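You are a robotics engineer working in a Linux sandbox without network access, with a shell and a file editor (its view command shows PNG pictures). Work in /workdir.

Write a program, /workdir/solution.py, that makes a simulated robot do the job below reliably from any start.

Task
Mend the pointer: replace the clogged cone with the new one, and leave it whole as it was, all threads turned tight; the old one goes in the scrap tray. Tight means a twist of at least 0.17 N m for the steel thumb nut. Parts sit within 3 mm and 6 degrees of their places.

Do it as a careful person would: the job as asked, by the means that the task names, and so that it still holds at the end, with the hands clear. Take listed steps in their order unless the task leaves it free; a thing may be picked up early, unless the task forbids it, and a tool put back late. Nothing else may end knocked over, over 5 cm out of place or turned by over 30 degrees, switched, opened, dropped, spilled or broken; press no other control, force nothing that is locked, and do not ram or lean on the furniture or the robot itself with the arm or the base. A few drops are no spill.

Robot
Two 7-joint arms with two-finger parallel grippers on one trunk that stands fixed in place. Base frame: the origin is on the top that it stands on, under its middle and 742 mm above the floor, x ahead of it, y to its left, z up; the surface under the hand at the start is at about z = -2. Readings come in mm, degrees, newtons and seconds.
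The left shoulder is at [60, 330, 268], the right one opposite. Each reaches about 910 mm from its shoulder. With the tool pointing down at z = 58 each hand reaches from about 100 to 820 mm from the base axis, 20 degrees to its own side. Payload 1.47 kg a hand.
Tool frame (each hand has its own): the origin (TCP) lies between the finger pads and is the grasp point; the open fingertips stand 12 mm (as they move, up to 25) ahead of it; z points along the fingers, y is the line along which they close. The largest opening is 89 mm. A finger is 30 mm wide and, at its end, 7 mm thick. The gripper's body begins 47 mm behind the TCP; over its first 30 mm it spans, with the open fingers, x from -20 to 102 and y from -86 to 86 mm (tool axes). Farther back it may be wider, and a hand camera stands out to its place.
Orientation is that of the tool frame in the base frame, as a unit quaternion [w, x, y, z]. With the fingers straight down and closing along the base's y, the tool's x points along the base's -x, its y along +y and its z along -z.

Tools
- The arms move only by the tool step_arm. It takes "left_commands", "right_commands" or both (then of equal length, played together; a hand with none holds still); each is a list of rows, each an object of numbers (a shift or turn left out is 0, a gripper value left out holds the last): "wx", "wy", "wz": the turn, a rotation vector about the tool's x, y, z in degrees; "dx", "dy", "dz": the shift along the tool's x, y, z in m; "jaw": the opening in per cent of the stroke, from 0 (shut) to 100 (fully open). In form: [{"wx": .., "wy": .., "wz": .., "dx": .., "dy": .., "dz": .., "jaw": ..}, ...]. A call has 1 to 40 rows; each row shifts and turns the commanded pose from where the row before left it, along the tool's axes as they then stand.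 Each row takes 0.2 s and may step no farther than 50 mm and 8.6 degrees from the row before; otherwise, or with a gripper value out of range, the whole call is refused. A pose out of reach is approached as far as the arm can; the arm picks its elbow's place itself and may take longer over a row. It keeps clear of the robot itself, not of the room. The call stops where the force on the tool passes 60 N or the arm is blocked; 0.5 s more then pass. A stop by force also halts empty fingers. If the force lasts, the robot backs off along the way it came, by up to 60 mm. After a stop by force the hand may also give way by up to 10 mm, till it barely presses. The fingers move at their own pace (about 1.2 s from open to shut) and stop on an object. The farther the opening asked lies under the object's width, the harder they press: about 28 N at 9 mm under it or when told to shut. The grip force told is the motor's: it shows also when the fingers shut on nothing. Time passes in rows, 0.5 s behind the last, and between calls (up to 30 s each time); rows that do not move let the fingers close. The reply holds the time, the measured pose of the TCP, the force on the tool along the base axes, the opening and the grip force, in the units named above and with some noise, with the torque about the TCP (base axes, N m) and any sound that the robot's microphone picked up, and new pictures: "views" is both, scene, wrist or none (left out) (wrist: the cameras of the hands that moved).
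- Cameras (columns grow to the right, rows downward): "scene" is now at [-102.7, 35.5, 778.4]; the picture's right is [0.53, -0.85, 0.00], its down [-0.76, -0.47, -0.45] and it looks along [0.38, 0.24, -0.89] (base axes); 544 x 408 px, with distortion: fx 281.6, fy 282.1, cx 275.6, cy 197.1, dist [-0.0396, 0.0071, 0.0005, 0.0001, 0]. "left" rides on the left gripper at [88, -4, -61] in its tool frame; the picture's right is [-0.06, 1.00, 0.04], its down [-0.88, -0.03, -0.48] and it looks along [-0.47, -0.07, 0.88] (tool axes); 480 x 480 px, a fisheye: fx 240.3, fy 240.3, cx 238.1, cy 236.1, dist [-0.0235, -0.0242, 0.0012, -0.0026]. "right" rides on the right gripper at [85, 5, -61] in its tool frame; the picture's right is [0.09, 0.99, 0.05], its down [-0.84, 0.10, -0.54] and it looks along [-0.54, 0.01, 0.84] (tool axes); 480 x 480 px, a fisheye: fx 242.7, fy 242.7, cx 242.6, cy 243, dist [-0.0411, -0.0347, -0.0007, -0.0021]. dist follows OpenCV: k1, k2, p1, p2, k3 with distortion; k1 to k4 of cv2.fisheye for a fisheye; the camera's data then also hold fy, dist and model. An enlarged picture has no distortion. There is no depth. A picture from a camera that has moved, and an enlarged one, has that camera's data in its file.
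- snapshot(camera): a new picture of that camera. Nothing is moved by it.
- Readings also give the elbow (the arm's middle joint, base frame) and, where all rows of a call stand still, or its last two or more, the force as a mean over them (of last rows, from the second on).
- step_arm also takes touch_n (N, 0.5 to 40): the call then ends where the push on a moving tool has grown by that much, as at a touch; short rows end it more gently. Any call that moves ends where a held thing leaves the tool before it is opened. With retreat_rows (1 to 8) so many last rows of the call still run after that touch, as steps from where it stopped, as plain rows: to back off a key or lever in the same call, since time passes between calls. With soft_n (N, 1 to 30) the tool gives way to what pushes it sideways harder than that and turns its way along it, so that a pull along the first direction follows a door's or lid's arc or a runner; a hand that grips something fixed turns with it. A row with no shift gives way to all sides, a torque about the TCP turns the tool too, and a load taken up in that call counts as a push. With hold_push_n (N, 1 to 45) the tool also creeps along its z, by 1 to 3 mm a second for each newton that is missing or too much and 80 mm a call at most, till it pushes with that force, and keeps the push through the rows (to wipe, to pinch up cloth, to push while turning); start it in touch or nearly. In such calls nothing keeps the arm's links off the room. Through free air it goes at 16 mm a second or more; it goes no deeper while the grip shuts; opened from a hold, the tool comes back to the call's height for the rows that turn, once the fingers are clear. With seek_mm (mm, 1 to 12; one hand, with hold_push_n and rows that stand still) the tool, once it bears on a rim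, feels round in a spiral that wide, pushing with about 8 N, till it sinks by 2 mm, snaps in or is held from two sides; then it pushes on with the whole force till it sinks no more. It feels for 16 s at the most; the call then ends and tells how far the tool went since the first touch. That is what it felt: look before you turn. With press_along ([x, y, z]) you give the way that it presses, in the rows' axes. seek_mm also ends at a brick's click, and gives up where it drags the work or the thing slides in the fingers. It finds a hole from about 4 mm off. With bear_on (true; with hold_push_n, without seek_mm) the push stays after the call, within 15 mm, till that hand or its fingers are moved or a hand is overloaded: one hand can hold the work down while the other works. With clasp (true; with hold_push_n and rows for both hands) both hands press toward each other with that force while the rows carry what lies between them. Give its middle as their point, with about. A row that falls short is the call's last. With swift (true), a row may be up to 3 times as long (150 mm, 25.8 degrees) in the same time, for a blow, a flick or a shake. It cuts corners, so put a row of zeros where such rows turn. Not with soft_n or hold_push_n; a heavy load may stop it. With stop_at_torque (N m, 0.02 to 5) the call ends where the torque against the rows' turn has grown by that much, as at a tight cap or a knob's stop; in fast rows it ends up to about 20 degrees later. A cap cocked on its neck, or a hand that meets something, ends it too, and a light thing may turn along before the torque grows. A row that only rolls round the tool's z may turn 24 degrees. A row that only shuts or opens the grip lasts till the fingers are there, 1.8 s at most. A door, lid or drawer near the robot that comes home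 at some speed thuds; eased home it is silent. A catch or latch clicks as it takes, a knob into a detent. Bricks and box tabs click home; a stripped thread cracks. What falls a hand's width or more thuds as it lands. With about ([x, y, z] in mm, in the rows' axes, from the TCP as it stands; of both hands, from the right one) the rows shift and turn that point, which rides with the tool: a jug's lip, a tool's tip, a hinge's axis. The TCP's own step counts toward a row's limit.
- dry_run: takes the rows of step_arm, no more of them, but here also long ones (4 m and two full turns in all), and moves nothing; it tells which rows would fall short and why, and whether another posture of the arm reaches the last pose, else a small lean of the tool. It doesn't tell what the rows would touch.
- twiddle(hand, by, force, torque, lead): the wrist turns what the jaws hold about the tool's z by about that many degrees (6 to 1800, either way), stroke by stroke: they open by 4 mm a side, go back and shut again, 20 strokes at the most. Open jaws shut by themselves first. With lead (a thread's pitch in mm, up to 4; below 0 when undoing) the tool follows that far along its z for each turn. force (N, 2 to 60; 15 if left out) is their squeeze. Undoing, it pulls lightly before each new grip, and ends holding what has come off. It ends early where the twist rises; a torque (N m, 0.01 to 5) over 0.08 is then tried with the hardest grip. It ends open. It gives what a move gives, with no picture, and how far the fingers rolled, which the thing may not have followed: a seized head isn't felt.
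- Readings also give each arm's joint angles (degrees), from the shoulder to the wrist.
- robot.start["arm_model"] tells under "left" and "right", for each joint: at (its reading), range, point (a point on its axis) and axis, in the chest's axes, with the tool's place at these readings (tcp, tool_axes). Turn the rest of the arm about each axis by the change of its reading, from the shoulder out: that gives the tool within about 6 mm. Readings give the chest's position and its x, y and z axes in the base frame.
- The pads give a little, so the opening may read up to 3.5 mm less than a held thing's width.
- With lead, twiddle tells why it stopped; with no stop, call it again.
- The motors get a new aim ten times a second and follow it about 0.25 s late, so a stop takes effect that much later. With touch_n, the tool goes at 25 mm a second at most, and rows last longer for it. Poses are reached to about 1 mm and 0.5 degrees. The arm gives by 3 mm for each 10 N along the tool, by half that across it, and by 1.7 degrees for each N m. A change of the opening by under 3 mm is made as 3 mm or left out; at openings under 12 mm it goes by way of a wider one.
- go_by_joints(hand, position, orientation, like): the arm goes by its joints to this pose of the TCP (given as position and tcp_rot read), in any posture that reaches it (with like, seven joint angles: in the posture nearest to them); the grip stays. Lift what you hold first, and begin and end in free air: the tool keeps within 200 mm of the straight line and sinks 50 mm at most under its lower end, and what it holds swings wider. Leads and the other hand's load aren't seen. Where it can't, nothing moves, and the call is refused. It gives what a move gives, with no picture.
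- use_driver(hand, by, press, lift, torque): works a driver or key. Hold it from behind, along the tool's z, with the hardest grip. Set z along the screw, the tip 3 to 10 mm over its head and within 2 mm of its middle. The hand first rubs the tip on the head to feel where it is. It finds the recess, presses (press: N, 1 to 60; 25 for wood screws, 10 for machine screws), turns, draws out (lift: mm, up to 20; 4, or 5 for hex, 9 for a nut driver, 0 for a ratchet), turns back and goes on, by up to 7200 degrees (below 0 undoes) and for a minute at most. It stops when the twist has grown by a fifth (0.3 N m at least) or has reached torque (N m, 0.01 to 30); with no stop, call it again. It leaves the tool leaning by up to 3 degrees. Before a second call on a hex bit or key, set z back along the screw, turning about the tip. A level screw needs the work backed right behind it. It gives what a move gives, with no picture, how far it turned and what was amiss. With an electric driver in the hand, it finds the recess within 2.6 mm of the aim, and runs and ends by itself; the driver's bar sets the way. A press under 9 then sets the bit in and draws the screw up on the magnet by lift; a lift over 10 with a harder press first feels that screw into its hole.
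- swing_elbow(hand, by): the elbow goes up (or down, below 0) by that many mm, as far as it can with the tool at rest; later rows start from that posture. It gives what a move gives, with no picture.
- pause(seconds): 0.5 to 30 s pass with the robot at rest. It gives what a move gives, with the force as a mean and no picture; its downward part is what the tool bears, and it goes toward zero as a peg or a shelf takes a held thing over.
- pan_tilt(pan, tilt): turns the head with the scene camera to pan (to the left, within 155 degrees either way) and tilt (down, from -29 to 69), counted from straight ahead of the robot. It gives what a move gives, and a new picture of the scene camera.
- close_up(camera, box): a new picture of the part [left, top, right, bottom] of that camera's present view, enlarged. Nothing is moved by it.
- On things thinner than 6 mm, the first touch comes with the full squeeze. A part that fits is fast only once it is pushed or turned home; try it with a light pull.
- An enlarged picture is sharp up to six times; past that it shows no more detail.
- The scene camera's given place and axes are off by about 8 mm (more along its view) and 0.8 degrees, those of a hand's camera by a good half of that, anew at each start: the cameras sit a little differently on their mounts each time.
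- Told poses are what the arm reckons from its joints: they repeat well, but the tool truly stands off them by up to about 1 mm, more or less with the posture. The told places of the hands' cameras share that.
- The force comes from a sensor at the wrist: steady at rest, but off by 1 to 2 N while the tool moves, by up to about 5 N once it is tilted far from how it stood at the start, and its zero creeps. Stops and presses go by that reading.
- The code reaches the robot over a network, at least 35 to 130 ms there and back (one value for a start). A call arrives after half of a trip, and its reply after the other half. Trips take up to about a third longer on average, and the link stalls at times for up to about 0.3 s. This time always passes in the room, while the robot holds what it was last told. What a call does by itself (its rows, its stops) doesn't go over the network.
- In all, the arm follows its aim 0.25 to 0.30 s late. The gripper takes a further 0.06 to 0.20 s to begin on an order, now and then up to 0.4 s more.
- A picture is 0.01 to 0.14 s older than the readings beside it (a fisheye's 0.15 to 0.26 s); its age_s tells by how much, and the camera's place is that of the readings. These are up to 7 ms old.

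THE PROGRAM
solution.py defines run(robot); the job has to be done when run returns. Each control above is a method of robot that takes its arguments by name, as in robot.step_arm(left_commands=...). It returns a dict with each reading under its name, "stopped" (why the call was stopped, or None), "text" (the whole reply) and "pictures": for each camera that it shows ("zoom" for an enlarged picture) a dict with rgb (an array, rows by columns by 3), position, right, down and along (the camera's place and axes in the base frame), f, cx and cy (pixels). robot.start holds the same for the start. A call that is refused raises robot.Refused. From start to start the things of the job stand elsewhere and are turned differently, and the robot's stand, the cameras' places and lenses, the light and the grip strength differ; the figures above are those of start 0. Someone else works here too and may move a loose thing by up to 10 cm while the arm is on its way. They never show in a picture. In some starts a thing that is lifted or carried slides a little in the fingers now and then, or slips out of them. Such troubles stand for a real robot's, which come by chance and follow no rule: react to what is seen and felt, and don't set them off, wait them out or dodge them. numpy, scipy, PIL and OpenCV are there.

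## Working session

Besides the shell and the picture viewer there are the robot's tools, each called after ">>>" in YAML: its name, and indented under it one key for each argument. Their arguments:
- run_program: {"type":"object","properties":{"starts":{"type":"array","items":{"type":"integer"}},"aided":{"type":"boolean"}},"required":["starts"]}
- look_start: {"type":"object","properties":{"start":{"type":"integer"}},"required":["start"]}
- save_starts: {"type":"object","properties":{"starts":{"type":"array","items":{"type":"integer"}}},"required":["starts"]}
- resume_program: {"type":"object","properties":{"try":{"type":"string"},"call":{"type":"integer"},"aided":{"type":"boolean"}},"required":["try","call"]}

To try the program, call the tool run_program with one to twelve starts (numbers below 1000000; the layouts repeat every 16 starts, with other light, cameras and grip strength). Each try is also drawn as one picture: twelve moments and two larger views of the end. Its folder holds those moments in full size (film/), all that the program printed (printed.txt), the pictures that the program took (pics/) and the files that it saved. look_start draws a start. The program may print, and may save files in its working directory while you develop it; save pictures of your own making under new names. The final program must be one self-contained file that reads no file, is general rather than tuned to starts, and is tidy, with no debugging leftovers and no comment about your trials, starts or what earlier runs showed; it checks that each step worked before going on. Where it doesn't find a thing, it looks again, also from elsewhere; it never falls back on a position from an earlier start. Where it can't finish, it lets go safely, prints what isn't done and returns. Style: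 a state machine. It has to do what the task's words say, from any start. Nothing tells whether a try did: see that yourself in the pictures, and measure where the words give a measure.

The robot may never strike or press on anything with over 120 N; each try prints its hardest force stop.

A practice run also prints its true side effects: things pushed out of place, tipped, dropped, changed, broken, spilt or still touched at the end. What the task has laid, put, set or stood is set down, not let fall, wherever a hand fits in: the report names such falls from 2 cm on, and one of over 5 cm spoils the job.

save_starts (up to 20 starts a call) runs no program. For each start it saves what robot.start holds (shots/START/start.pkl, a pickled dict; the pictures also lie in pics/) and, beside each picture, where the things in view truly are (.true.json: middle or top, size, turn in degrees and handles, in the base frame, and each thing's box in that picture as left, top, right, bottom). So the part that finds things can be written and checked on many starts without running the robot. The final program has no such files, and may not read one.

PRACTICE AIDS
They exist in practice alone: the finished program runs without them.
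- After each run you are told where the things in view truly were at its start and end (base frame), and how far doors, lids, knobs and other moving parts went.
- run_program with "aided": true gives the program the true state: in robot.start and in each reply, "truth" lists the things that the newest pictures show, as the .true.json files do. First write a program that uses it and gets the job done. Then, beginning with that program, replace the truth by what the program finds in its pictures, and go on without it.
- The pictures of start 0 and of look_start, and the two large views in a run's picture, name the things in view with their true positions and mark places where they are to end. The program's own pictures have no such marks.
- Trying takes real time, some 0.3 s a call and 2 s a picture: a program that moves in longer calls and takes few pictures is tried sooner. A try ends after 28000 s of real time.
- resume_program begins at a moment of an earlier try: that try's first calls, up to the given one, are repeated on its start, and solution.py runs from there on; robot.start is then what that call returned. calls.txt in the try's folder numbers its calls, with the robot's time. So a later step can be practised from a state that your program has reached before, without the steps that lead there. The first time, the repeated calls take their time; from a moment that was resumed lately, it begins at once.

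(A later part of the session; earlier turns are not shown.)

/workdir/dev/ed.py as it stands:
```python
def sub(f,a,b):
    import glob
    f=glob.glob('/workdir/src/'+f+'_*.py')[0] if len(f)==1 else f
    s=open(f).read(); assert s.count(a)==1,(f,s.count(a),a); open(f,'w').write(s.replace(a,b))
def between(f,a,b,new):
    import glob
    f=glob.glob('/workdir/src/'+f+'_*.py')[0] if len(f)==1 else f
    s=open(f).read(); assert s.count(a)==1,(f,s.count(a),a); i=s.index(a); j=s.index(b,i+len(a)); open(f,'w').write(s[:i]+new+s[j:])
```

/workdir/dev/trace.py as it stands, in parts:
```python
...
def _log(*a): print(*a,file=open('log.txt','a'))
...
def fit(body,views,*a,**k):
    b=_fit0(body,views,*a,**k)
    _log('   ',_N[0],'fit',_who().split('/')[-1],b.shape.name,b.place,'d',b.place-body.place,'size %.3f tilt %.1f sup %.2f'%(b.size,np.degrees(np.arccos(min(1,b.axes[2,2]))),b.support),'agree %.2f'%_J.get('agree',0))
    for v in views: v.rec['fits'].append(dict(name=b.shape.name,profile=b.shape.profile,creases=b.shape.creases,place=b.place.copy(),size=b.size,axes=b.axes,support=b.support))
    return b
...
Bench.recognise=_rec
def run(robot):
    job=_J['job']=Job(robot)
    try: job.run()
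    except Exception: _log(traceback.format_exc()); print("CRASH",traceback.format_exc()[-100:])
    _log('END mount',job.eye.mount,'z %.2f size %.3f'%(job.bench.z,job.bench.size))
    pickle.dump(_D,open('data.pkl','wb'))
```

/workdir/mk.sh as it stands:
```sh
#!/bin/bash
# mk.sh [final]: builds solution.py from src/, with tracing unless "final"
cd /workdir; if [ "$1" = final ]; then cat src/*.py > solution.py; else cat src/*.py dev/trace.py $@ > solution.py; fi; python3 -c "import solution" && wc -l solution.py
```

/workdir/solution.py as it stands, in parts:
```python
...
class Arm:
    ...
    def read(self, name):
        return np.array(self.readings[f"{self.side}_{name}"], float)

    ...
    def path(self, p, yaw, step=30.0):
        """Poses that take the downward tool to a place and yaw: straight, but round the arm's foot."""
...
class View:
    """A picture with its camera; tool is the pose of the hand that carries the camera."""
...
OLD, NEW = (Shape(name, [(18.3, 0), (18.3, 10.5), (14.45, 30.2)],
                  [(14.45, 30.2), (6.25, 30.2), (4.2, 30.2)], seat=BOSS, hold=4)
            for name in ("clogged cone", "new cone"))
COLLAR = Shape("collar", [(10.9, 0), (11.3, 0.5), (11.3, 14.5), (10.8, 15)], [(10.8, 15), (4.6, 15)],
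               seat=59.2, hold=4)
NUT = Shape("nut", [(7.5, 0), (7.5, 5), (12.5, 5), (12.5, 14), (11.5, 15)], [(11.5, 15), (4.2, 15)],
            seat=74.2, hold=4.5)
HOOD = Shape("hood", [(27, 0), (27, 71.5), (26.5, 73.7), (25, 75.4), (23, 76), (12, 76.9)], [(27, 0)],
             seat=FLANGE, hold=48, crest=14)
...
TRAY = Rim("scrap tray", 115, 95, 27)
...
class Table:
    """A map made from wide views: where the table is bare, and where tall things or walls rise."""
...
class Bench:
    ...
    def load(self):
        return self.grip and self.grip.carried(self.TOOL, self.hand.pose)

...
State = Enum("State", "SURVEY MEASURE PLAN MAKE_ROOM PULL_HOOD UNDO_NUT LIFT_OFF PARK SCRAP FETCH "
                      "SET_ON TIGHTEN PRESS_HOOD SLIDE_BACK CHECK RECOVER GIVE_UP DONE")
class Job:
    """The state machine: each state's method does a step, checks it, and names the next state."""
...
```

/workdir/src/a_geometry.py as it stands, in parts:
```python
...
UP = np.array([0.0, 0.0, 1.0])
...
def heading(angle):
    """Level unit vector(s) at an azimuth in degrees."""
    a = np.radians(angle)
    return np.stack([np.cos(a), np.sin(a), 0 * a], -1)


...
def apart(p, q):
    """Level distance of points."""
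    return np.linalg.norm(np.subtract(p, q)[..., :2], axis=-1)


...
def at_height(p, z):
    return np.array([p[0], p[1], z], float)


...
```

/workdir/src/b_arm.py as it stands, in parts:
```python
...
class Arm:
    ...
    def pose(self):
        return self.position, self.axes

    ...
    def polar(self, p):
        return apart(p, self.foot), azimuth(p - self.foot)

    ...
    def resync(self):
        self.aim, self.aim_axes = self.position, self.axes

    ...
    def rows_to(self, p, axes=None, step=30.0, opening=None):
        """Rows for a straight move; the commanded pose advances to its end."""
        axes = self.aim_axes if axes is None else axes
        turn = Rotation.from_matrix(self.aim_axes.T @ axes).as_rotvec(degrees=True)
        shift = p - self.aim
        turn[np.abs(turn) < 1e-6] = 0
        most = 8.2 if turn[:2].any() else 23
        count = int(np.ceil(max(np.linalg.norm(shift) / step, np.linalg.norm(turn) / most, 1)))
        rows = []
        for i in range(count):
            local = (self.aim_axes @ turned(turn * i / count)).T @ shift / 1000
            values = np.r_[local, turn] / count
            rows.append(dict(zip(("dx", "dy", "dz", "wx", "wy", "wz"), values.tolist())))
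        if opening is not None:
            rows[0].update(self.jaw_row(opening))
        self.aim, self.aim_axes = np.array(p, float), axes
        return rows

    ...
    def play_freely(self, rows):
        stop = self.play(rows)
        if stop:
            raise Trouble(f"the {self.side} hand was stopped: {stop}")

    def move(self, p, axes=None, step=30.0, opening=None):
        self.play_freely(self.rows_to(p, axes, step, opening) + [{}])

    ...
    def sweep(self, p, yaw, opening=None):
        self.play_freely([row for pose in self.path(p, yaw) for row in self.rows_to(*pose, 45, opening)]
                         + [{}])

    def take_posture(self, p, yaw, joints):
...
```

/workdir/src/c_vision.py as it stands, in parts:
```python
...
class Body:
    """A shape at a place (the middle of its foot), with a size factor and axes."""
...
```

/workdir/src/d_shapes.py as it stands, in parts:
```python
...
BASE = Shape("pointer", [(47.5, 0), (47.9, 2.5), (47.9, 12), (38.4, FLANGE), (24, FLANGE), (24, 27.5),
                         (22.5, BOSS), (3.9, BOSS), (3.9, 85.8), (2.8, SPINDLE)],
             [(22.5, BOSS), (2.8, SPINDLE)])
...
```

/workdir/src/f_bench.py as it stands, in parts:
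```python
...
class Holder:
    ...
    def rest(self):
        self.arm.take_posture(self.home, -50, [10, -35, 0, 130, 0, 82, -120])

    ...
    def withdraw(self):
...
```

```bash
cd /workdir && grep -v TRUE runs/024_start5/log.txt | sed -n '16,50p' | sed 's/  */ /g' | cut -c1-150
python3 - <<'E'
exec(open('dev/ed.py').read())
sub('dev/trace.py',"profile=b.shape.profile,creases=b.shape.creases","profile=getattr(b.shape,'profile',None),creases=getattr(b.shape,'creases',None)")
s=open('dev/trace.py').read(); s=s[:s.index('def run(robot):')]
s+='''import io, zlib, base64
_SH={k:globals()[k] for k in 'BASE OLD NEW COLLAR NUT HOOD TRAY'.split()}
_SNAP={}; _RESUME=None
def _dump(job,state):
    class P(pickle.Pickler):
        def persistent_id(s,o):
            if o is job.hand.robot: return 'robot'
            if o is job.hand.readings: return 'readings'
            for k,v in _SH.items():
                if o is v: return k
            if isinstance(o,type) and globals().get(o.__name__) is o: return ('cls',o.__name__)
            if isinstance(o,State): return ('state',o.name)
            if isinstance(o,View):
                if not hasattr(o,'png'): o.png=cv2.imencode('.png',o.picture['rgb'])[1].tobytes()
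                _V[id(o)]=(o,{**o.picture,'rgb':o.png},o.tool,cv2.imencode('.png',o.clear)[1])
                return ('view',id(o),o.eye,o.axes)
            if isinstance(o,Table): return ('table',o.views,o.z)
    f=io.BytesIO(); P(f).dump(job); _SNAP[_N[0]]=(state,f.getvalue())
_V={}
def _undump(robot,blob,views):
    readings=dict(robot.start)
    class U(pickle.Unpickler):
        def persistent_load(s,k):
            if k=='robot': return robot
            if k=='readings': return readings
            if isinstance(k,str): return _SH[k]
            if k[0]=='cls': return globals()[k[1]]
            if k[0]=='state': return State[k[1]]
            if k[0]=='table': return Table(k[1],k[2])
            pic,tool,clear=views[k[1]]
            v=View({**pic,'rgb':cv2.imdecode(np.frombuffer(pic['rgb'],np.uint8),1)},tool); v.clear=cv2.imdecode(clear,0); v.eye,v.axes=k[2:]; v.rec={'fits':[]}; return v
    return U(io.BytesIO(blob)).load()
def _wrap_state(name):
    f=getattr(Job,name)
    def g(self):
        if _J.get('jump'): return State[_J.pop('jump').upper()]
        if name in('plan','recover'): _dump(self,name)
        _log('==',name,_N[0])
        try: return f(self)
        except Trouble as t: _log('!! TROUBLE',t); raise
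    g.__code__=g.__code__.replace(co_name='_g'); setattr(Job,name,g)
def run(robot):
    for s in State:
        if hasattr(Job,s.name.lower()): _wrap_state(s.name.lower())
    if _RESUME:
        n,state,blob,views=pickle.loads(zlib.decompress(base64.b64decode(_RESUME)))
        job=_undump(robot,blob,views); _N[0]=n; _J['jump']=state; job.troubles.clear(); _patch(job)
    else: job=Job(robot)
    _J['job']=job
    try: job.run()
    except Exception: _log(traceback.format_exc()); print("CRASH",traceback.format_exc()[-100:])
    _log('END mount',job.eye.mount,'z %.2f size %.3f'%(job.bench.z,job.bench.size))
    pickle.dump(_D,open('data.pkl','wb')); pickle.dump((_SNAP,{k:v[1:] for k,v in _V.items()}),open('snap.pkl','wb'))
def _patch(job): pass
'''
open('dev/trace.py','w').write(s)
open('dev/rs.py','w').write('''# rs.py RUN CALL [patch files]: builds solution.py to resume that run at that call
import sys,pickle,zlib,base64,os,pickletools
S,V=pickle.load(open('/workdir/runs/%s/snap.pkl'%sys.argv[1],'rb')); n=int(sys.argv[2])
if n not in S: print(sorted(S)); sys.exit(1)
state,blob=S[n]; ints={a for _,a,_ in pickletools.genops(blob) if isinstance(a,int)}
open('/tmp/resume.py','w').write('_RESUME=%r\\n'%base64.b64encode(zlib.compress(pickle.dumps((n,state,blob,{k:v for k,v in V.items() if k in ints})))))
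os.system('/workdir/mk.sh /tmp/resume.py '+' '.join(sys.argv[3:])); print(state,os.path.getsize('/workdir/solution.py'))
''')
E
```

```text
21 t31 l measure/sweep [235.7 298.2 159.3] y-96.5 F [0.1 0.5 0.2] T0.01 w88.8 J [ 48 -26 -27 151 165 -53 -64] 
23 t33 l measure/sweep [242.9 358. 144.2] y-96.5 F [ 0. -0.1 0.5] T-0.01 w88.8 J [ 42 -26 -38 152 159 -51 -75] 
25 t35 l measure/sweep [243.3 358. 144.2] y-141.4 F [0.3 0.3 0.5] T0.00 w88.8 J [ 57 -34 -46 153 150 -55 -107] 
27 t36 l measure/sweep [242.3 358.4 189.8] y-141.4 F [0.3 0.3 0.2] T0.00 w88.8 J [ 56 -38 -41 149 152 -64 -107] 
 28 fit measure pointer [187.17 348.65 6.58] d [-2.83 -3.35 6.58] size 0.974 tilt 0.0 sup 0.83 agree 0.82
29 t38 l make_room/slide_pointer/travel/sweep [253.4 358.6 160.1] y-166.8 F [0.1 0.6 0.3] T0.01 w88.8 J [ 66 -38 -50 150 146 -61 -126] 
30 t40 l make_room/slide_pointer/move [190.7 349.4 153.1] y-166.7 F [0.3 0.2 0.5] T0.02 w88.8 J [ 72 -38 -62 151 154 -67 -131] 
31 t43 l make_room/slide_pointer/feel_to [190.3 349.4 87.6] y-166.7 F [0.1 0.4 0.6] T0.02 w88.8 J [ 84 -32 -79 155 149 -54 -132] 
32 t45 l make_room/slide_pointer/shut_on/set_jaws [190.3 349.6 87.8] y-166.7 F [-0.3 2.1 1.1] T0.01 w52.4 J [ 84 -32 -79 155 149 -54 -132] 
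33 t49 l make_room/slide_pointer/feel_to [253.4 359.1 87.6] y-166.7 F [-4.8 -1.4 2.1] T-0.01 w52.4 J [ 101 -36 -95 142 145 -58 -132] 
34 t51 l make_room/slide_pointer/let_go/set_jaws [253.4 359.1 87.6] y-166.7 F [-0.2 0.3 0.4] T0.02 w66.4 J [ 101 -36 -95 142 145 -58 -132] 
35 t53 l make_room/slide_pointer [252.5 358.7 160.6] y-166.7 F [0.4 0.1 0.3] T0.01 w66.4 J [ 65 -39 -50 151 146 -60 -126] 
36 t56 l measure/travel/sweep [250.4 359.4 236. ] y-81.5 F [0. 0.2 0.4] T0.00 w88.8 J [ 37 -31 -29 140 163 -67 -64] 
37 t57 l measure/sweep [250.3 359.3 235.9] y-81.6 F [0.2 0.3 0.3] T0.00 w88.8 J [ 37 -31 -29 140 163 -67 -64] 
39 t59 l measure/sweep [237.2 374.5 195.7] y-51.8 F [0.2 0. 0.3] T0.01 w88.8 J [ 26 -29 -27 146 165 -60 -42] 
41 t60 l measure/sweep [249.9 359.4 151.1] y-52.0 F [0.4 0.2 0.4] T0.00 w88.8 J [ 28 -21 -28 149 166 -50 -41] 
43 t63 l measure/sweep [243.3 299.5 165.5] y-96.3 F [0.4 0.3 0.4] T0.00 w88.8 J [ 43 -24 -25 149 167 -53 -68] 
45 t64 l measure/sweep [249.8 359.5 150.3] y-96.6 F [0.4 0.3 0.2] T0.01 w88.8 J [ 40 -25 -37 150 161 -51 -78] 
47 t67 l measure/sweep [250. 359.1 150.2] y-141.7 F [0.5 0.1 0.4] T0.00 w88.8 J [ 54 -31 -45 151 153 -54 -112] 
49 t68 l measure/sweep [249.6 359. 195.9] y-141.6 F [0.4 0.1 0.3] T0.01 w88.8 J [ 53 -35 -40 146 155 -64 -112] 
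 50 fit measure pointer [250.45 358.18 6.72] d [ 0.06 -0.21 0.14] size 0.973 tilt 0.0 sup 0.77 agree 0.92
51 t71 l measure/touch_hood/visit/travel/sweep [250.2 359.2 160.3] y-91.5 F [0.1 0. 0.4] T0.00 w21.6 J [ 38 -25 -35 148 162 -53 -74] 
 52 fit look_at pointer [250.33 358.09 6.72] d [-0.12 -0.09 0. ] size 0.973 tilt 0.0 sup 0.92 agree 0.90
54 t72 l recover/let_go/set_jaws [250.2 359.2 160.3] y-91.6 F [0.2 0. 0.4] T0.00 w35.6 J [ 38 -25 -35 148 162 -53 -74] 
55 t73 l recover/move [250.2 359. 163.5] y-91.6 F [0.7 0.2 0.1] T0.00 w35.6 J [ 38 -25 -35 148 162 -54 -74] 
56 t74 l recover/rise/move [250.4 359. 165.5] y-91.6 F [0.4 0.3 0.3] T0.01 w35.6 J [ 38 -25 -34 148 162 -54 -74] 
57 t77 l survey/move [249.8 358.7 383.5] y-91.6 F [ 0.2 -0.1 0.2] T0.01 w88.4 J [ 39 -30 -26 116 167 -91 -75] 
58 t79 r survey/move [ 355.7 -277. 379.9] y-50.1 F [ 0. 0. -0.3] T-0.01 w88.8 J [ 12 -33 -1 122 -1 91 -118] 
59 t80 r survey/rest/take_posture [ 355.5 -277.4 339.9] y-50.1 F [ 0. 0.1 -0.3] T-0.01 w88.8 J [ 12 -34 -1 129 -1 85 -118] 
60 t85 l survey/take_posture [358.1 304.1 349.9] y-94.8 F [ 0.1 -0.2 0.4] T0.01 w88.4 J [ 2 -34 1 127 1 86 89] 
61 t86 l survey/search/survey/sweep [353.3 392.8 340. ] y-78.1 F [0.3 0.2 0.5] T0.00 w88.4 J [ -5 -34 -4 129 -2 85 92] 
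63 t88 l survey/search/survey/sweep [337.8 217.3 339.9] y-112.0 F [0.3 0.1 0.4] T0.01 w88.4 J [ 10 -35 8 129 4 85 84] 
65 t91 l survey/search/survey/sweep [227.3 81.1 340. ] y-146.1 F [ 0.1 -0.2 0.8] T0.01 w88.4 J [ 26 -37 20 129 12 86 76] 
 recognise pointer True [250. 360. 6.72]
67 t93 l measure/travel/suit_wrist/sweep [272.2 118.3 340. ] y-135.1 F [ 0.3 -0.1 0.7] T0.01 w88.4 J [ 21 -36 16 129 9 86 78] 
```

```bash
cd /workdir && python3 - <<'E'
exec(open('dev/ed.py').read())
sub('b','most = 8.2 if turn[:2].any() else 23','most = 8.2 if turn[:2].any() or apart(shift, 0) > 1e-6 or abs(shift[2]) > 0.5 else 23')
E
./mk.sh
```

```text
1471 solution.py
```

>>> run_program:
  starts: [0,2,5,8]
  aided: true

```text
start 0: the program ran to its end; ended at 321 s after 150 calls; force stops 0; side effects: lp worn is still touched; picture: runs/025_start0/film.png
truly, at the start (base frame, mm): new cone middle [395.0, 312.0, 13.0], turned -89.0 degrees; pointer hood middle [286.0, 278.0, 64.0], turned -79.0 degrees; scrap tray top [244.0, 101.0, 2.0], turned -144.0 degrees; leaflet middle [533.0, 368.0, 122.0], turned -96.0 degrees; tone block middle [346.0, -69.0, 8.0], turned -69.0 degrees; tone block middle [387.0, -159.0, 8.0], turned 0.0 degrees; scrap tray middle [244.0, 101.0, 11.0], turned -144.0 degrees; tone block middle [202.0, -23.0, 8.0], turned -79.0 degrees; tone block middle [368.0, -241.0, 8.0], turned 175.0 degrees; pointer base middle [286.0, 278.0, 41.0], turned -79.0 degrees; tone scale frame middle [218.0, -230.0, 5.0], turned -96.0 degrees
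truly, at the end (base frame, mm): new cone middle [395.0, 312.0, 13.0], turned -89.0 degrees; clamp collar middle [340.0, 460.0, 5.0], turned -39.0 degrees; steel thumb nut middle [360.0, 380.0, 6.0], turned 165.0 degrees; pointer hood middle [240.0, 390.0, 43.0], turned -75.0 degrees; clogged cone middle [272.0, 163.0, 20.0], turned -78.0 degrees; scrap tray top [258.0, 41.0, 2.0], turned -154.0 degrees; pointer base middle [286.0, 279.0, 41.0], turned -80.0 degrees; scrap tray middle [258.0, 41.0, 11.0], turned -154.0 degrees; tone block middle [198.0, -28.0, 8.0], turned -78.0 degrees; tone block middle [346.0, -69.0, 8.0], turned -69.0 degrees; leaflet middle [533.0, 368.0, 122.0], turned -96.0 degrees; tone block middle [368.0, -241.0, 8.0], turned 175.0 degrees; tone block middle [387.0, -159.0, 8.0], turned 0.0 degrees; tone block middle [303.0, -341.0, 8.0], turned -57.0 degrees; tone scale frame middle [218.0, -230.0, 5.0], turned -96.0 degrees; tone block middle [240.0, -431.0, 8.0], turned -154.0 degrees
SCRAP: go_by_joints was refused: it found no way there; nothing moved
PARK: the clogged cone did not come down where it should
PARK: the clogged cone did not come down where it should
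Not done.

start 2: the program ran to its end; ended at 500 s after 354 calls; force stops 0; side effects: lp collar is still touched; picture: runs/025_start2/film.png
truly, at the start (base frame, mm): new cone middle [439.0, 402.0, 7.0], turned 175.0 degrees; pointer hood middle [367.0, 259.0, 59.0], turned -117.0 degrees; scrap tray top [406.0, 104.0, -5.0], turned -117.0 degrees; tone block middle [417.0, -28.0, 2.0], turned -99.0 degrees; scrap tray middle [406.0, 104.0, 4.0], turned -117.0 degrees; leaflet middle [642.0, 166.0, 122.0], turned -107.0 degrees; tone block middle [294.0, -17.0, 2.0], turned -58.0 degrees; tone block middle [457.0, -148.0, 2.0], turned -50.0 degrees; pointer base middle [367.0, 259.0, 36.0], turned -117.0 degrees; tone block middle [337.0, -286.0, 2.0], turned 149.0 degrees; tone scale frame middle [252.0, -238.0, -1.0], turned -103.0 degrees
truly, at the end (base frame, mm): new cone middle [370.0, 271.0, 36.0], turned 152.0 degrees; clamp collar middle [369.0, 258.0, 91.0], turned -115.0 degrees; steel thumb nut middle [490.0, 260.0, -1.0], turned -173.0 degrees; pointer hood middle [320.0, 371.0, 37.0], turned -115.0 degrees; clogged cone middle [409.0, 106.0, 10.0], turned -137.0 degrees; scrap tray top [406.0, 104.0, -5.0], turned -117.0 degrees; pointer base middle [370.0, 271.0, 36.0], turned -115.0 degrees; scrap tray middle [406.0, 104.0, 4.0], turned -117.0 degrees; leaflet middle [642.0, 166.0, 122.0], turned -107.0 degrees; tone block middle [294.0, -17.0, 2.0], turned -58.0 degrees; tone block middle [417.0, -28.0, 2.0], turned -99.0 degrees; tone block middle [337.0, -286.0, 2.0], turned 149.0 degrees; tone scale frame middle [252.0, -238.0, -1.0], turned -103.0 degrees; tone block middle [348.0, -423.0, 2.0], turned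 -72.0 degrees; tone block middle [457.0, -148.0, 2.0], turned -50.0 degrees; tone block middle [229.0, -488.0, 2.0], turned -83.0 degrees
SET_ON: the new cone does not go on
SET_ON: the collar does not go on
Not done.

start 5: the program ran to its end; ended at 127 s after 72 calls; force stops 0; side effects: lp base was pushed out of place; picture: runs/025_start5/film.png
truly, at the start (base frame, mm): new cone middle [152.0, 466.0, 8.0], turned -145.0 degrees; pointer hood middle [187.0, 349.0, 58.0], turned -76.0 degrees; scrap tray top [243.0, 185.0, -3.0], turned -58.0 degrees; tone block middle [468.0, -18.0, 5.0], turned 4.0 degrees; tone block middle [402.0, -82.0, 5.0], turned -148.0 degrees; tone block middle [358.0, 45.0, 5.0], turned -141.0 degrees; tone block middle [480.0, -183.0, 5.0], turned -82.0 degrees; tone scale frame middle [304.0, -151.0, 1.0], turned -75.0 degrees; tone block middle [238.0, 36.0, 5.0], turned -87.0 degrees; scrap tray middle [243.0, 185.0, 7.0], turned -58.0 degrees
truly, at the end (base frame, mm): new cone middle [152.0, 466.0, 8.0], turned -145.0 degrees; pointer hood middle [250.0, 358.0, 58.0], turned -76.0 degrees; scrap tray top [243.0, 185.0, -3.0], turned -58.0 degrees; pointer base middle [250.0, 358.0, 36.0], turned -76.0 degrees; scrap tray middle [243.0, 185.0, 7.0], turned -58.0 degrees; leaflet middle [411.0, 442.0, 126.0], turned -78.0 degrees; tone block middle [238.0, 36.0, 5.0], turned -87.0 degrees; tone block middle [358.0, 45.0, 5.0], turned -141.0 degrees; tone block middle [468.0, -18.0, 5.0], turned 4.0 degrees; tone block middle [402.0, -82.0, 5.0], turned -148.0 degrees
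PULL_HOOD: the holding hand does not feel the base
PULL_HOOD: the holding hand does not feel the base
Not done.

start 8: the program ran to its end; ended at 332 s after 175 calls; force stops 0; side effects: lp cone is still touched; picture: runs/025_start8/film.png
truly, at the start (base frame, mm): new cone middle [165.0, 199.0, 7.0], turned -40.0 degrees; pointer hood middle [260.0, 38.0, 56.0], turned -106.0 degrees; scrap tray top [214.0, -116.0, -4.0], turned -118.0 degrees; leaflet middle [504.0, -16.0, 131.0], turned -93.0 degrees; tone block middle [292.0, -208.0, 3.0], turned -81.0 degrees; pointer base middle [260.0, 38.0, 34.0], turned -106.0 degrees; scrap tray middle [214.0, -116.0, 6.0], turned -118.0 degrees; tone block middle [393.0, -336.0, 3.0], turned 21.0 degrees; tone block middle [218.0, -241.0, 3.0], turned -122.0 degrees
truly, at the end (base frame, mm): new cone middle [101.0, 102.0, 50.0], turned -69.0 degrees; clamp collar middle [128.0, -29.0, -1.0], turned -141.0 degrees; pointer hood middle [350.0, 120.0, 36.0], turned -100.0 degrees; clogged cone middle [213.0, -117.0, 11.0], turned -124.0 degrees; scrap tray top [214.0, -116.0, -4.0], turned -118.0 degrees; pointer base middle [260.0, 39.0, 34.0], turned -106.0 degrees; scrap tray middle [214.0, -116.0, 6.0], turned -118.0 degrees; tone block middle [393.0, -336.0, 3.0], turned 21.0 degrees; prism head middle [-178.0, 295.0, 8.0], turned 126.0 degrees; tone block middle [292.0, -208.0, 3.0], turned -81.0 degrees; tone block middle [218.0, -241.0, 3.0], turned -122.0 degrees; tone block middle [307.0, -447.0, 3.0], turned 155.0 degrees; leaflet middle [504.0, -16.0, 131.0], turned -93.0 degrees; tone scale frame middle [199.0, -459.0, -1.0], turned -103.0 degrees
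MEASURE: the views of the pointer do not agree
PARK: the left hand cannot reach its aim
PARK: the left hand cannot reach its aim
Not done.
```

```bash
cd /workdir && cat > dev/l <<'E'
#!/bin/bash
# l RUN FROM_REGEX N [width] [exclude]: prints N log lines from the first match
awk -v p="$2" '$0~p{f=1} f' /workdir/runs/$1/log.txt | grep -vE "${5:-HOLD}" | head -$3 | sed -E "${J:+#}"'s/ J \[[^]]*\]//'| sed -E 's/ +/ /g; s#[a-z_/]*/([a-z_]+/[a-z_]+) #\1 #' | cut -c1-${4:-140}
E
chmod +x dev/l; echo S0; J=1 dev/l 025_start0 "== scrap" 32; echo S2; dev/l 025_start2 "== set_on" 26; echo S5; J=1 dev/l 025_start5 "apply" 10; echo S8; grep "fit measure" runs/025_start8/log.txt;  grep "out of reach" runs/025_start8/log.txt | head -1
```

```text
S0
== scrap 127
128 t282 l travel/carry [227.3 95.3 66.3] y-150.7 F [-0.2 0. 0. ] T0.00 w32.8 J [ 170 -26 -102 138 139 -42 -51] 
 TRUE clogged cone [230.0, 97.0, 39.0] -110.0 32 [13.0, 65.0]
 TRUE scrap tray [258.0, 41.0, 11.0] -154.0 0 [-2.0, 25.0]
 129 fit look_at scrap tray [236.94 90.45 -1.81] d [-2.06 -2.55 0. ] size 0.991 tilt 0.0 sup 0.51 agree 0.25
130 t286 l rise/move [226.9 95.4 339.2] y-150.7 F [-0.1 -0.1 -0.1] T-0.02 w32.8 J [142 -28 -60 108 155 -86 -63] 
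 TRUE clogged cone [229.0, 97.0, 312.0] -110.0 32 [286.0, 338.0]
131 t289 l survey/sweep [353.2 393. 339.2] y-78.2 F [-0.1 0.1 0. ] T-0.01 w32.8 J [ 91 -40 -62 108 144 -92 -44] 
 TRUE clogged cone [352.0, 396.0, 312.0] -38.0 31 [286.0, 338.0]
133 t291 l survey/sweep [337.8 217.4 339.2] y-112.0 F [-0.2 0. -0.2] T-0.01 w32.8 J [118 -32 -64 107 151 -88 -53] 
 TRUE clogged cone [338.0, 220.0, 312.0] -72.0 32 [286.0, 338.0]
135 t293 l survey/sweep [227.1 81.4 339.5] y-146.0 F [ 0. 0.3 -0.1] T0.00 w32.8 J [144 -23 -65 106 158 -84 -62] 
 TRUE clogged cone [229.0, 83.0, 312.0] -106.0 32 [286.0, 338.0]
 recognise scrap tray True [260. 40. -1.81]
137 t298 l suit_wrist/sweep [222.4 167.7 319.6] y-135.2 F [-0.2 0.3 -0.1] T-0.01 w32.8 J [121 -36 -44 123 155 -85 -50] 
 TRUE clogged cone [224.0, 170.0, 292.0] -95.0 31 [266.0, 318.0]
138 t300 l suit_wrist/take_posture [223. 167.5 320.4] y-135.1 F [-0.2 0.2 -0.1] T-0.01 w32.8 J [ 64 -19 -13 120 175 -78 -82] 
 TRUE clogged cone [225.0, 170.0, 293.0] -95.0 31 [267.0, 319.0]
!! TROUBLE go_by_joints was refused: it found no way there; nothing moved
== recover 139
140 t302 l recover/move [223. 167.6 323.2] y-135.1 F [-0.3 0.1 0. ] T-0.01 w32.8 J [ 64 -19 -13 120 175 -78 -82] 
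 TRUE clogged cone [225.0, 170.0, 296.0] -95.0 32 [270.0, 322.0]
== plan 140
== park 140
141 t309 l travel/carry [269.9 160.3 66.6] y-121.0 F [-0.2 0.2 -0.2] T-0.01 w32.0 J [ 152 -21 -101 141 145 -39 -42] 
 TRUE clogged cone [271.0, 163.0, 38.0] -77.0 32 [11.0, 64.0]
 142 fit check_grip clogged cone [270.1 161.35 39.7 ] d [0.91 1.5 1.27] size 0.994 tilt 1.3 sup 0.33 agree 0.50
143 t310 l set_down/move [270.8 160.9 66.3] y-121.0 F [-0.2 0.2 -0.1] T-0.01 w32.0 J [ 152 -21 -101 141 145 -39 -42] 
 TRUE clogged cone [272.0, 164.0, 38.0] -77.0 32 [11.0, 64.0]
144 t312 l set_down/feel_to [270.7 160.9 49.3] y-121.0 F [-0.6 0.1 0.8] T-0.01 w32.0 J [ 157 -23 -106 142 141 -37 -38] TOUCH
 TRUE clogged cone [271.0, 163.0, 20.0] -78.0 31 [-6.0, 47.0]
!! TROUBLE the clogged cone did not come down where it should
S2
== set_on 139
140 t280 l travel/carry [356.1 232.8 125.1] y-112.8 F [ 0. 0.4 -0.5] T-0.02 w37.2 
 TRUE new cone [356.0, 232.0, 112.0] 151.0 0 [96.0, 128.0]
 141 fit look_at pointer [367.49 259.89 -8.66] d [ 0.21 -0. 0. ] size 1.025 tilt 0.0 sup 0.63 agree 0.77
 142 fit check_grip new cone [355.83 232.06 96.36] d [-0.11 -0.27 -0.28] size 1.023 tilt 0.1 sup 0.90 agree 0.77
 143 fit look_at pointer [367.15 259.96 -8.66] d [-0.34 0.07 0. ] size 1.025 tilt 0.0 sup 0.69 agree 0.75
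 144 fit set_on spindle's tip [367.25 260.17 70.23] d [0.1 0.21 0. ] size 1.025 tilt 0.0 sup 0.74 agree 0.75
145 t282 l set_on/move [367.6 261.3 111.9] y-112.8 F [ 0. 0.3 -0.7] T0.01 w37.2 
 TRUE new cone [367.0, 261.0, 99.0] 151.0 0 [83.0, 115.0]
146 t284 l set_on/feel_to [368. 260.9 108. ] y-112.8 F [-0.2 0.4 -0.5] T0.00 w37.2 TOUCH
 TRUE new cone [368.0, 260.0, 95.0] 151.0 0 [79.0, 111.0]
 147 fit check_grip new cone [367.75 260.14 79.74] d [-0.13 -0.32 0.21] size 1.023 tilt 0.1 sup 0.99 agree 0.75
148 t286 l set_on/move [367.6 260.8 112.1] y-112.8 F [ 0.2 0.3 -0.7] T0.01 w37.2 
 TRUE new cone [367.0, 260.0, 99.0] 151.0 0 [83.0, 115.0]
149 t287 l set_on/move [369.7 261.4 111.7] y-112.8 F [ 0. 0. -0.8] T0.00 w37.2 
 TRUE new cone [369.0, 261.0, 99.0] 151.0 0 [83.0, 114.0]
150 t288 l set_on/feel_to [369.7 261. 109.4] y-112.8 F [-0.6 0.3 1. ] T0.01 w37.2 TOUCH
 TRUE new cone [370.0, 261.0, 96.0] 151.0 0 [80.0, 112.0]
 151 fit check_grip new cone [369.5 260.42 81.1 ] d [-0.04 -0.1 0.17] size 1.023 tilt 0.4 sup 0.95 agree 0.75
152 t290 l set_on/move [369.3 261. 112.3] y-112.8 F [-0.4 0.1 -0.4] T-0.01 w37.2 
 TRUE new cone [369.0, 261.0, 99.0] 151.0 0 [83.0, 115.0]
153 t291 l set_on/move [368.9 263.1 111.5] y-112.8 F [-0.6 0. -0.6] T0.01 w37.2 
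 TRUE new cone [369.0, 262.0, 99.0] 151.0 0 [83.0, 114.0]
154 t292 l set_on/feel_to [368.9 262.6 109.1] y-112.8 F [-0.2 0.3 0.4] T-0.01 w37.2 TOUCH
 TRUE new cone [369.0, 262.0, 96.0] 151.0 0 [80.0, 112.0]
 155 fit check_grip new cone [368.73 262.09 81.06] d [-0.01 -0.04 0.43] size 1.023 tilt 0.3 sup 0.48 agree 0.75
S5
58 t92 r hold_base/apply [222. 257.4 255.8] y-15.4 F [-0.4 -0.3 -0.4] T-0.03 w0.0 J [ 36 6 35 127 -20 2 -74] 
59 t94 r apply/move [231.9 295.5 70.4] y-15.2 F [-0.4 -0.2 -0.4] T-0.05 w0.0 J [ 93 40 -30 116 -41 -25 -41] 
60 t96 r apply/feel_to [236.9 306.2 39.9] y-15.3 F [-0.6 -0.4 -0.3] T-0.05 w0.0 J [ 93 46 -29 112 -38 -27 -41] 
61 t99 r hold_base/apply [236. 306.7 39.7] y-15.2 F [-0.4 -0.2 -0.4] T-0.04 w0.0 J [ 93 46 -29 112 -38 -27 -41] 
62 t102 r apply/feel_to [235.4 307.1 38.5] y-15.3 F [-0.3 -0.4 -0.3] T-0.02 w0.0 J [ 93 46 -29 112 -38 -27 -41] 
!! TROUBLE the holding hand does not feel the base
== recover 62
63 t103 l let_go/set_jaws [250.3 359.1 148.6] y-91.6 F [0.1 0.2 0.3] T0.00 w83.6 J [ 39 -24 -36 150 161 -51 -74] 
64 t104 l recover/move [250.2 359. 151.7] y-91.6 F [0.3 0.2 0.5] T0.00 w83.6 J [ 39 -24 -36 149 161 -51 -74] 
65 t111 r recover/withdraw [ 355. -279. 340.5] y-50.1 F [ 0.2 0. -0.3] T-0.01 w0.0 J [ 5 -34 3 129 1 85 -122] 
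S8
    26 fit measure pointer [261.09  38.09  -9.77] d [ 1.09  5.09 -9.77] size 0.963 tilt 0.0 sup 0.45 agree 0.68
    54 fit measure pointer [261.08  37.97  -8.52] d [ 1.08  4.97 -8.52] size 0.958 tilt 0.0 sup 0.85 agree 0.67
172 t327 l park/travel/carry [103.5 104.   65.3] y-178.6 F [ 0.3 -0.1 -0.2] T-0.01 w34.8 J [175 -13 -86 148 155 -34 -69]  left hand out of reach, approached as far as the arm can: row 11 (row 11: joint 1 at its end (1 is at the shoulder); short by 10.0 mm and 2.0 degrees)
```

```bash
cd /workdir && python3 - <<'E'
import pickle,json,glob,numpy as np
s=pickle.load(open('shots/0/start.pkl','rb')); m=s['arm_model']['left']
for k in m: print(k,np.round(m[k],2).tolist())
for i in range(16):
    T={}
    for f in glob.glob(f'shots/{i}/pics/*.true.json'):
        j=json.load(open(f)); 
        for t in (j['things'] if isinstance(j,dict) else j):
            if 'centre' in t: T[t['name']]=t['centre']
    print(i,*['%s r%d b%d;'%(n.split()[-1],np.hypot(T[n][0]-60,T[n][1]-330),np.degrees(np.arctan2(T[n][1]-330,T[n][0]-60))) for n in ('pointer hood','new cone','scrap tray','leaflet') if n in T],[n for n in T if not any(k in n for k in('tone','pointer','cone','tray','leaflet'))])
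E
```

```text
at [-46.91, -19.11, 18.77, 119.86, 6.14, 78.45, 149.58]
range [[-175.0, 175.0], [-116.0, 118.0], [-175.0, 175.0], [-3.0, 181.0], [-175.0, 175.0], [-95.0, 178.0], [-175.0, 175.0]]
point [[60.0, 330.0, 0.0], [60.0, 330.0, 0.0], [-5.5, 259.9, 276.9], [38.9, 282.7, 293.2], [346.0, 452.9, 299.6], [346.0, 452.9, 299.6], [411.4, 491.3, 202.5]]
axis [[0.0, 0.0, -1.0], [-0.73, 0.68, 0.0], [0.22, 0.24, -0.94], [-0.48, 0.87, 0.11], [-0.85, -0.5, 0.2], [-0.51, 0.86, 0.0], [0.0, 0.0, 1.0]]Traceback (most recent call last):
  File "<stdin>", line 3, in <module>
    return _wrapfunc(a, 'round', decimals=decimals, out=out)
    return _wrapit(obj, method, *args, **kwds)
    result = getattr(arr, method)(*args, **kwds)
numpy._core._exceptions._UFuncOutputCastingError: Cannot cast ufunc 'multiply' output from dtype('float64') to dtype('bool') with casting rule 'same_kind'
```

```bash
cd /workdir && python3 - <<'E'
import pickle,json,glob,numpy as np
s=pickle.load(open('shots/0/start.pkl','rb')); m=s['arm_model']['left']
for k in list(m)[4:]: print(k,m[k])
for i in range(16):
    T={}
    for f in glob.glob(f'shots/{i}/pics/*.true.json'):
        j=json.load(open(f)); 
        for t in (j['things'] if isinstance(j,dict) else j):
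            if 'centre' in t: T[t['name']]=t['centre']
    print(i,*['%s r%d b%d;'%(n.split()[-1],np.hypot(T[n][0]-60,T[n][1]-330),np.degrees(np.arctan2(T[n][1]-330,T[n][0]-60))) for n in ('pointer hood','new cone','scrap tray','leaflet') if n in T],[n for n in T if not any(k in n for k in('tone','pointer','cone','tray','leaflet'))])
E
ls dev
```

```text
slides [False, False, False, False, False, False, False]
tcp [411.2, 491.2, 52.7]
tool_axes [[-1.0, 0.0012, 0.0015], [0.0012, 1.0, -0.0003], [-0.0015, -0.0003, -1.0]]
0 hood r231 b-12; cone r335 b-3; tray r293 b-51; leaflet r474 b4; []
1 hood r168 b4; cone r260 b44; tray r268 b-27; leaflet r430 b20; []
2 hood r315 b-13; cone r385 b10; tray r413 b-33; leaflet r604 b-15; []
3 hood r285 b-30; cone r285 b2; tray r355 b-53; leaflet r475 b-20; []
4 hood r287 b9; cone r268 b27; tray r331 b-29; leaflet r515 b-3; []
5 hood r128 b8; cone r164 b55; tray r233 b-38; []
6 hood r308 b15; cone r298 b49; tray r297 b-17; leaflet r484 b2; []
7 hood r353 b-46; cone r177 b-52; tray r267 b-9; leaflet r564 b-25; []
8 hood r353 b-55; cone r167 b-51; tray r471 b-70; leaflet r562 b-37; []
9 hood r249 b10; cone r301 b52; tray r256 b-20; leaflet r479 b13; []
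10 hood r200 b18; cone r243 b56; tray r251 b-28; leaflet r468 b0; []
11 hood r193 b-48; cone r150 b-105; tray r323 b-61; leaflet r358 b-7; []
12 hood r251 b28; cone r192 b60; tray r232 b-3; leaflet r473 b5; ['prism head']
13 hood r242 b-1; cone r163 b40; tray r259 b-34; leaflet r521 b9; []
14 hood r351 b3; cone r292 b33; tray r376 b-23; leaflet r574 b-14; []
15 hood r266 b-3; cone r181 b30; tray r345 b-29; leaflet r472 b11; []
ba.py
ba2.py
collect1.py
data.py
e1.py
ed.py
l
layouts.py
lg.sh
lib0.py
opt.py
rec.py
rs.py
sh1.py
sh2.py
sh3.py
sv1.py
sv2.py
trace.py
```

```bash
cd /workdir && grep -E "TRUE pointer base|set_on/feel" runs/025_start2/log.txt | sed -n '3,34p' | sed -E 's/ J \[[^]]*\]//; s/ +/ /g' | cut -c1-90 | head -24
cat > /tmp/t1.py <<'E'
def run(robot):
    job=_J['job']=Job(robot); b=job.bench; hand=job.hand; H=job.holder; arm=H.arm
    out=open('t.txt','w')
    def P(*a): print(*a,file=out,flush=True)
    for a in (hand,arm): a.move(at_height(a.aim,380),opening=89)
    H.rest(); hand.take_posture(hand.foot+300*heading(-5)+350*UP,-95,[5,-35,0,130,0,82,90])
    hand.sweep(hand.foot+300*heading(10)+380*UP,-80)
    for r,be in((195,8),(200,18),(251,28),(308,15),(231,-12),(351,3)):
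        ptr=Body(BASE,hand.foot+r*heading(be)-7*UP); nat=arm.polar(ptr.place)[1]
        for d in (-10,5):
            tw=nat+d
            try:
                arm.resync(); arm.play_freely(arm.rows_to(*H.pose(ptr,min(tw,nat-25),87,220),opening=0))
                arm.move(*H.pose(ptr,tw,47,35),step=20); arm.move(H.pose(ptr,tw,37,4)[0],step=5); arm.move(H.pose(ptr,tw,28,-15)[0],step=2)
                P('hold',r,be,d,'miss',arm.position-arm.aim,arm.read('joint angles').astype(int),arm.read('elbow'))
            except Trouble as t: P('hold',r,be,d,t)
            H.spot=ptr.place; H.toward=tw; H.withdraw()
    A=[55,-27,-8,126,174,-82,-85]; B=[-59,36,136,123,155,-85,-50]
    inner,outer=(hand.foot+r*heading(-45)+z*UP for r,z in((230,320),(300,340)))
    hand.sweep(outer,-135)
    def go(n,j):
        try: hand.take_posture(inner,-135,j); P(n,'ok',hand.read('joint angles').astype(int))
        except Trouble as t: P(n,t)
    def probe(n,L):
        for r,be,roll in L:
            try:
                hand.sweep(hand.foot+r*heading(be)+155*UP,be+roll)
                t=robot.dry_run(left_commands=[{'dz':0.01}]*14)['text']
                P(n,r,be,roll,hand.read('joint angles').astype(int),t[:110].replace('\n',' '))
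            except Trouble as t: P(n,r,be,roll,t,hand.read('joint angles').astype(int))
        for be in (50,12,-22,-56,-80):
            try: hand.sweep(hand.foot+300*heading(be)+330*UP,be-90); P(n,'survey',be,hand.read('joint angles').astype(int))
            except Trouble as t: P(n,'survey',be,t,hand.read('joint angles').astype(int))
        hand.sweep(inner,-135)
    go('P>B',B)
    if not hand.flipped: go('P>A',A); go('A>B',B)
    probe('B',[(193,-48,-50),(193,-48,-170),(150,-105,-135),(323,-61,-100),(471,-70,-100),(353,-55,-50),(353,-55,-170),(335,-3,-100),(231,-12,-60),(195,8,-100),(200,30,-100),(164,55,-110),(290,50,-100)])
    go('B>A',A)
    probe('A',[(164,55,-110),(260,44,-100),(259,-34,-100),(350,-20,-100),(233,-45,-100)])
    go('A>B',B)
E
./mk.sh /tmp/t1.py
```

```text
146 t284 l set_on/feel_to [368. 260.9 108. ] y-112.8 F [-0.2 0.4 -0.5] T0.00 w37.2 TOUCH
150 t288 l set_on/feel_to [369.7 261. 109.4] y-112.8 F [-0.6 0.3 1. ] T0.01 w37.2 TOUCH
154 t292 l set_on/feel_to [368.9 262.6 109.1] y-112.8 F [-0.2 0.3 0.4] T-0.01 w37.2 TOUCH
158 t296 l set_on/feel_to [367.9 262.7 109.4] y-112.8 F [-0.1 0.4 0. ] T0.00 w37.2 TOUCH
162 t301 l set_on/feel_to [366.6 260.7 104.3] y-112.8 F [ 0.7 -0.9 -0.8] T0.01 w37.2 TOUCH
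166 t305 l set_on/feel_to [367.5 259.6 107.7] y-112.8 F [-0.3 -0.1 -0.6] T-0.01 w37.2 TOUC
170 t310 l set_on/feel_to [367.9 260. 108.4] y-112.8 F [-0.2 0.2 -0.7] T-0.02 w37.2 TOUCH
174 t313 l set_on/feel_to [371.9 260.8 109.5] y-112.8 F [-0.3 0.2 0.6] T0.00 w37.2 TOUCH
178 t318 l set_on/feel_to [371.3 262.8 109.2] y-112.8 F [-0.2 0.4 0.7] T-0.01 w37.2 TOUCH
182 t322 l set_on/feel_to [369.6 264.2 109.2] y-112.8 F [-0.2 0.4 0.3] T0.00 w37.2 TOUCH
186 t326 l set_on/feel_to [367.3 263.6 109.4] y-112.8 F [-0.2 0.1 0.6] T0.02 w37.2 TOUCH
190 t330 l set_on/feel_to [366.4 262.6 109.4] y-112.8 F [-0.4 -0.1 0.4] T0.01 w37.2 TOUCH
194 t334 l set_on/feel_to [365.6 261.2 109. ] y-112.8 F [ 1.8 -0.7 1.1] T0.01 w37.2 TOUCH
198 t338 l set_on/feel_to [366.5 260. 107.6] y-112.8 F [ 2.4 2.4 -0.8] T0.00 w37.2 TOUCH
202 t342 l set_on/feel_to [368. 257.8 109.6] y-112.8 F [-0.5 0.9 0.6] T0.02 w37.2 TOUCH
206 t346 l set_on/feel_to [369.8 258.1 109.4] y-112.8 F [-0.8 0.1 0.7] T0.00 w37.2 TOUCH
210 t350 l set_on/feel_to [371.4 259.7 109.1] y-112.8 F [0. 0.1 0. ] T0.00 w37.2 TOUCH
221 t361 l set_on/feel_to [368.4 261. 108.7] y-112.8 F [-0.4 -0.6 -0.5] T0.01 w37.2 TOUCH
225 t364 l set_on/feel_to [370.8 261.3 109.2] y-112.8 F [-0.5 0.2 0.5] T0.00 w37.2 TOUCH
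229 t369 l set_on/feel_to [370.1 263. 109.2] y-112.8 F [0.1 0.1 0.6] T0.02 w37.2 TOUCH
233 t372 l set_on/feel_to [368.4 262.2 108.8] y-112.8 F [-0.6 -0.9 0.1] T-0.01 w37.2 TOUCH
237 t377 l set_on/feel_to [367.5 261.1 107.7] y-112.8 F [ 0.2 0. -0.4] T0.00 w37.2 TOUCH
241 t381 l set_on/feel_to [367.8 260.4 107.3] y-112.8 F [-0.3 -0.2 -0.3] T-0.01 w37.2 TOUC
245 t385 l set_on/feel_to [370.2 260.1 109.1] y-112.8 F [-0.2 -0.1 0.3] T0.00 w37.2 TOUCH
1511 solution.py
```

>>> run_program:
  starts: [8]
  aided: true

```text
start 8: the program crashed; ended at 35 s after 11 calls; force stops 0; side effects: none; picture: runs/026_start8/film.png
truly, at the start (base frame, mm): new cone middle [165.0, 199.0, 7.0], turned -40.0 degrees; pointer hood middle [260.0, 38.0, 56.0], turned -106.0 degrees; scrap tray top [214.0, -116.0, -4.0], turned -118.0 degrees; leaflet middle [504.0, -16.0, 131.0], turned -93.0 degrees; tone block middle [292.0, -208.0, 3.0], turned -81.0 degrees; pointer base middle [260.0, 38.0, 34.0], turned -106.0 degrees; scrap tray middle [214.0, -116.0, 6.0], turned -118.0 degrees; tone block middle [393.0, -336.0, 3.0], turned 21.0 degrees; tone block middle [218.0, -241.0, 3.0], turned -122.0 degrees
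truly, at the end (base frame, mm): new cone middle [165.0, 199.0, 7.0], turned -40.0 degrees; pointer hood middle [260.0, 38.0, 56.0], turned -106.0 degrees; scrap tray top [214.0, -116.0, -4.0], turned -118.0 degrees; pointer base middle [260.0, 38.0, 34.0], turned -106.0 degrees; leaflet middle [504.0, -16.0, 131.0], turned -93.0 degrees; scrap tray middle [214.0, -116.0, 6.0], turned -118.0 degrees
Traceback (most recent call last):
  File "solution.py", line 1488, in run
    H.spot=ptr.place; H.toward=tw; H.withdraw()
                                   ~~~~~~~~~~^^
  File "solution.py", line 950, in withdraw
    arm.play_freely(arm.rows_to(at_height(arm.aim - 50 * heading(self.toward), 260), step=20)
    ~~~~~~~~~~~~~~~^^^^^^^^^^^^^^^^^^^^^^^^^^^^^^^^^^^^^^^^^^^^^^^^^^^^^^^^^^^^^^^^^^^^^^^^^^
  File "solution.py", line 183, in play_freely
    stop = self.play(rows)
  File "solution.py", line 179, in play
    raise Trouble(f"the {self.side} hand cannot reach its aim")
<run_path>.Trouble: the right hand cannot reach its aim
```

```bash
cd /workdir && sed -E 's/ +/ /g' runs/026_start8/t.txt
```

```text
hold 195 8 -10 the right hand cannot reach its aim
hold 195 8 5 the right hand cannot reach its aim
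hold 200 18 -10 the right hand cannot reach its aim
```

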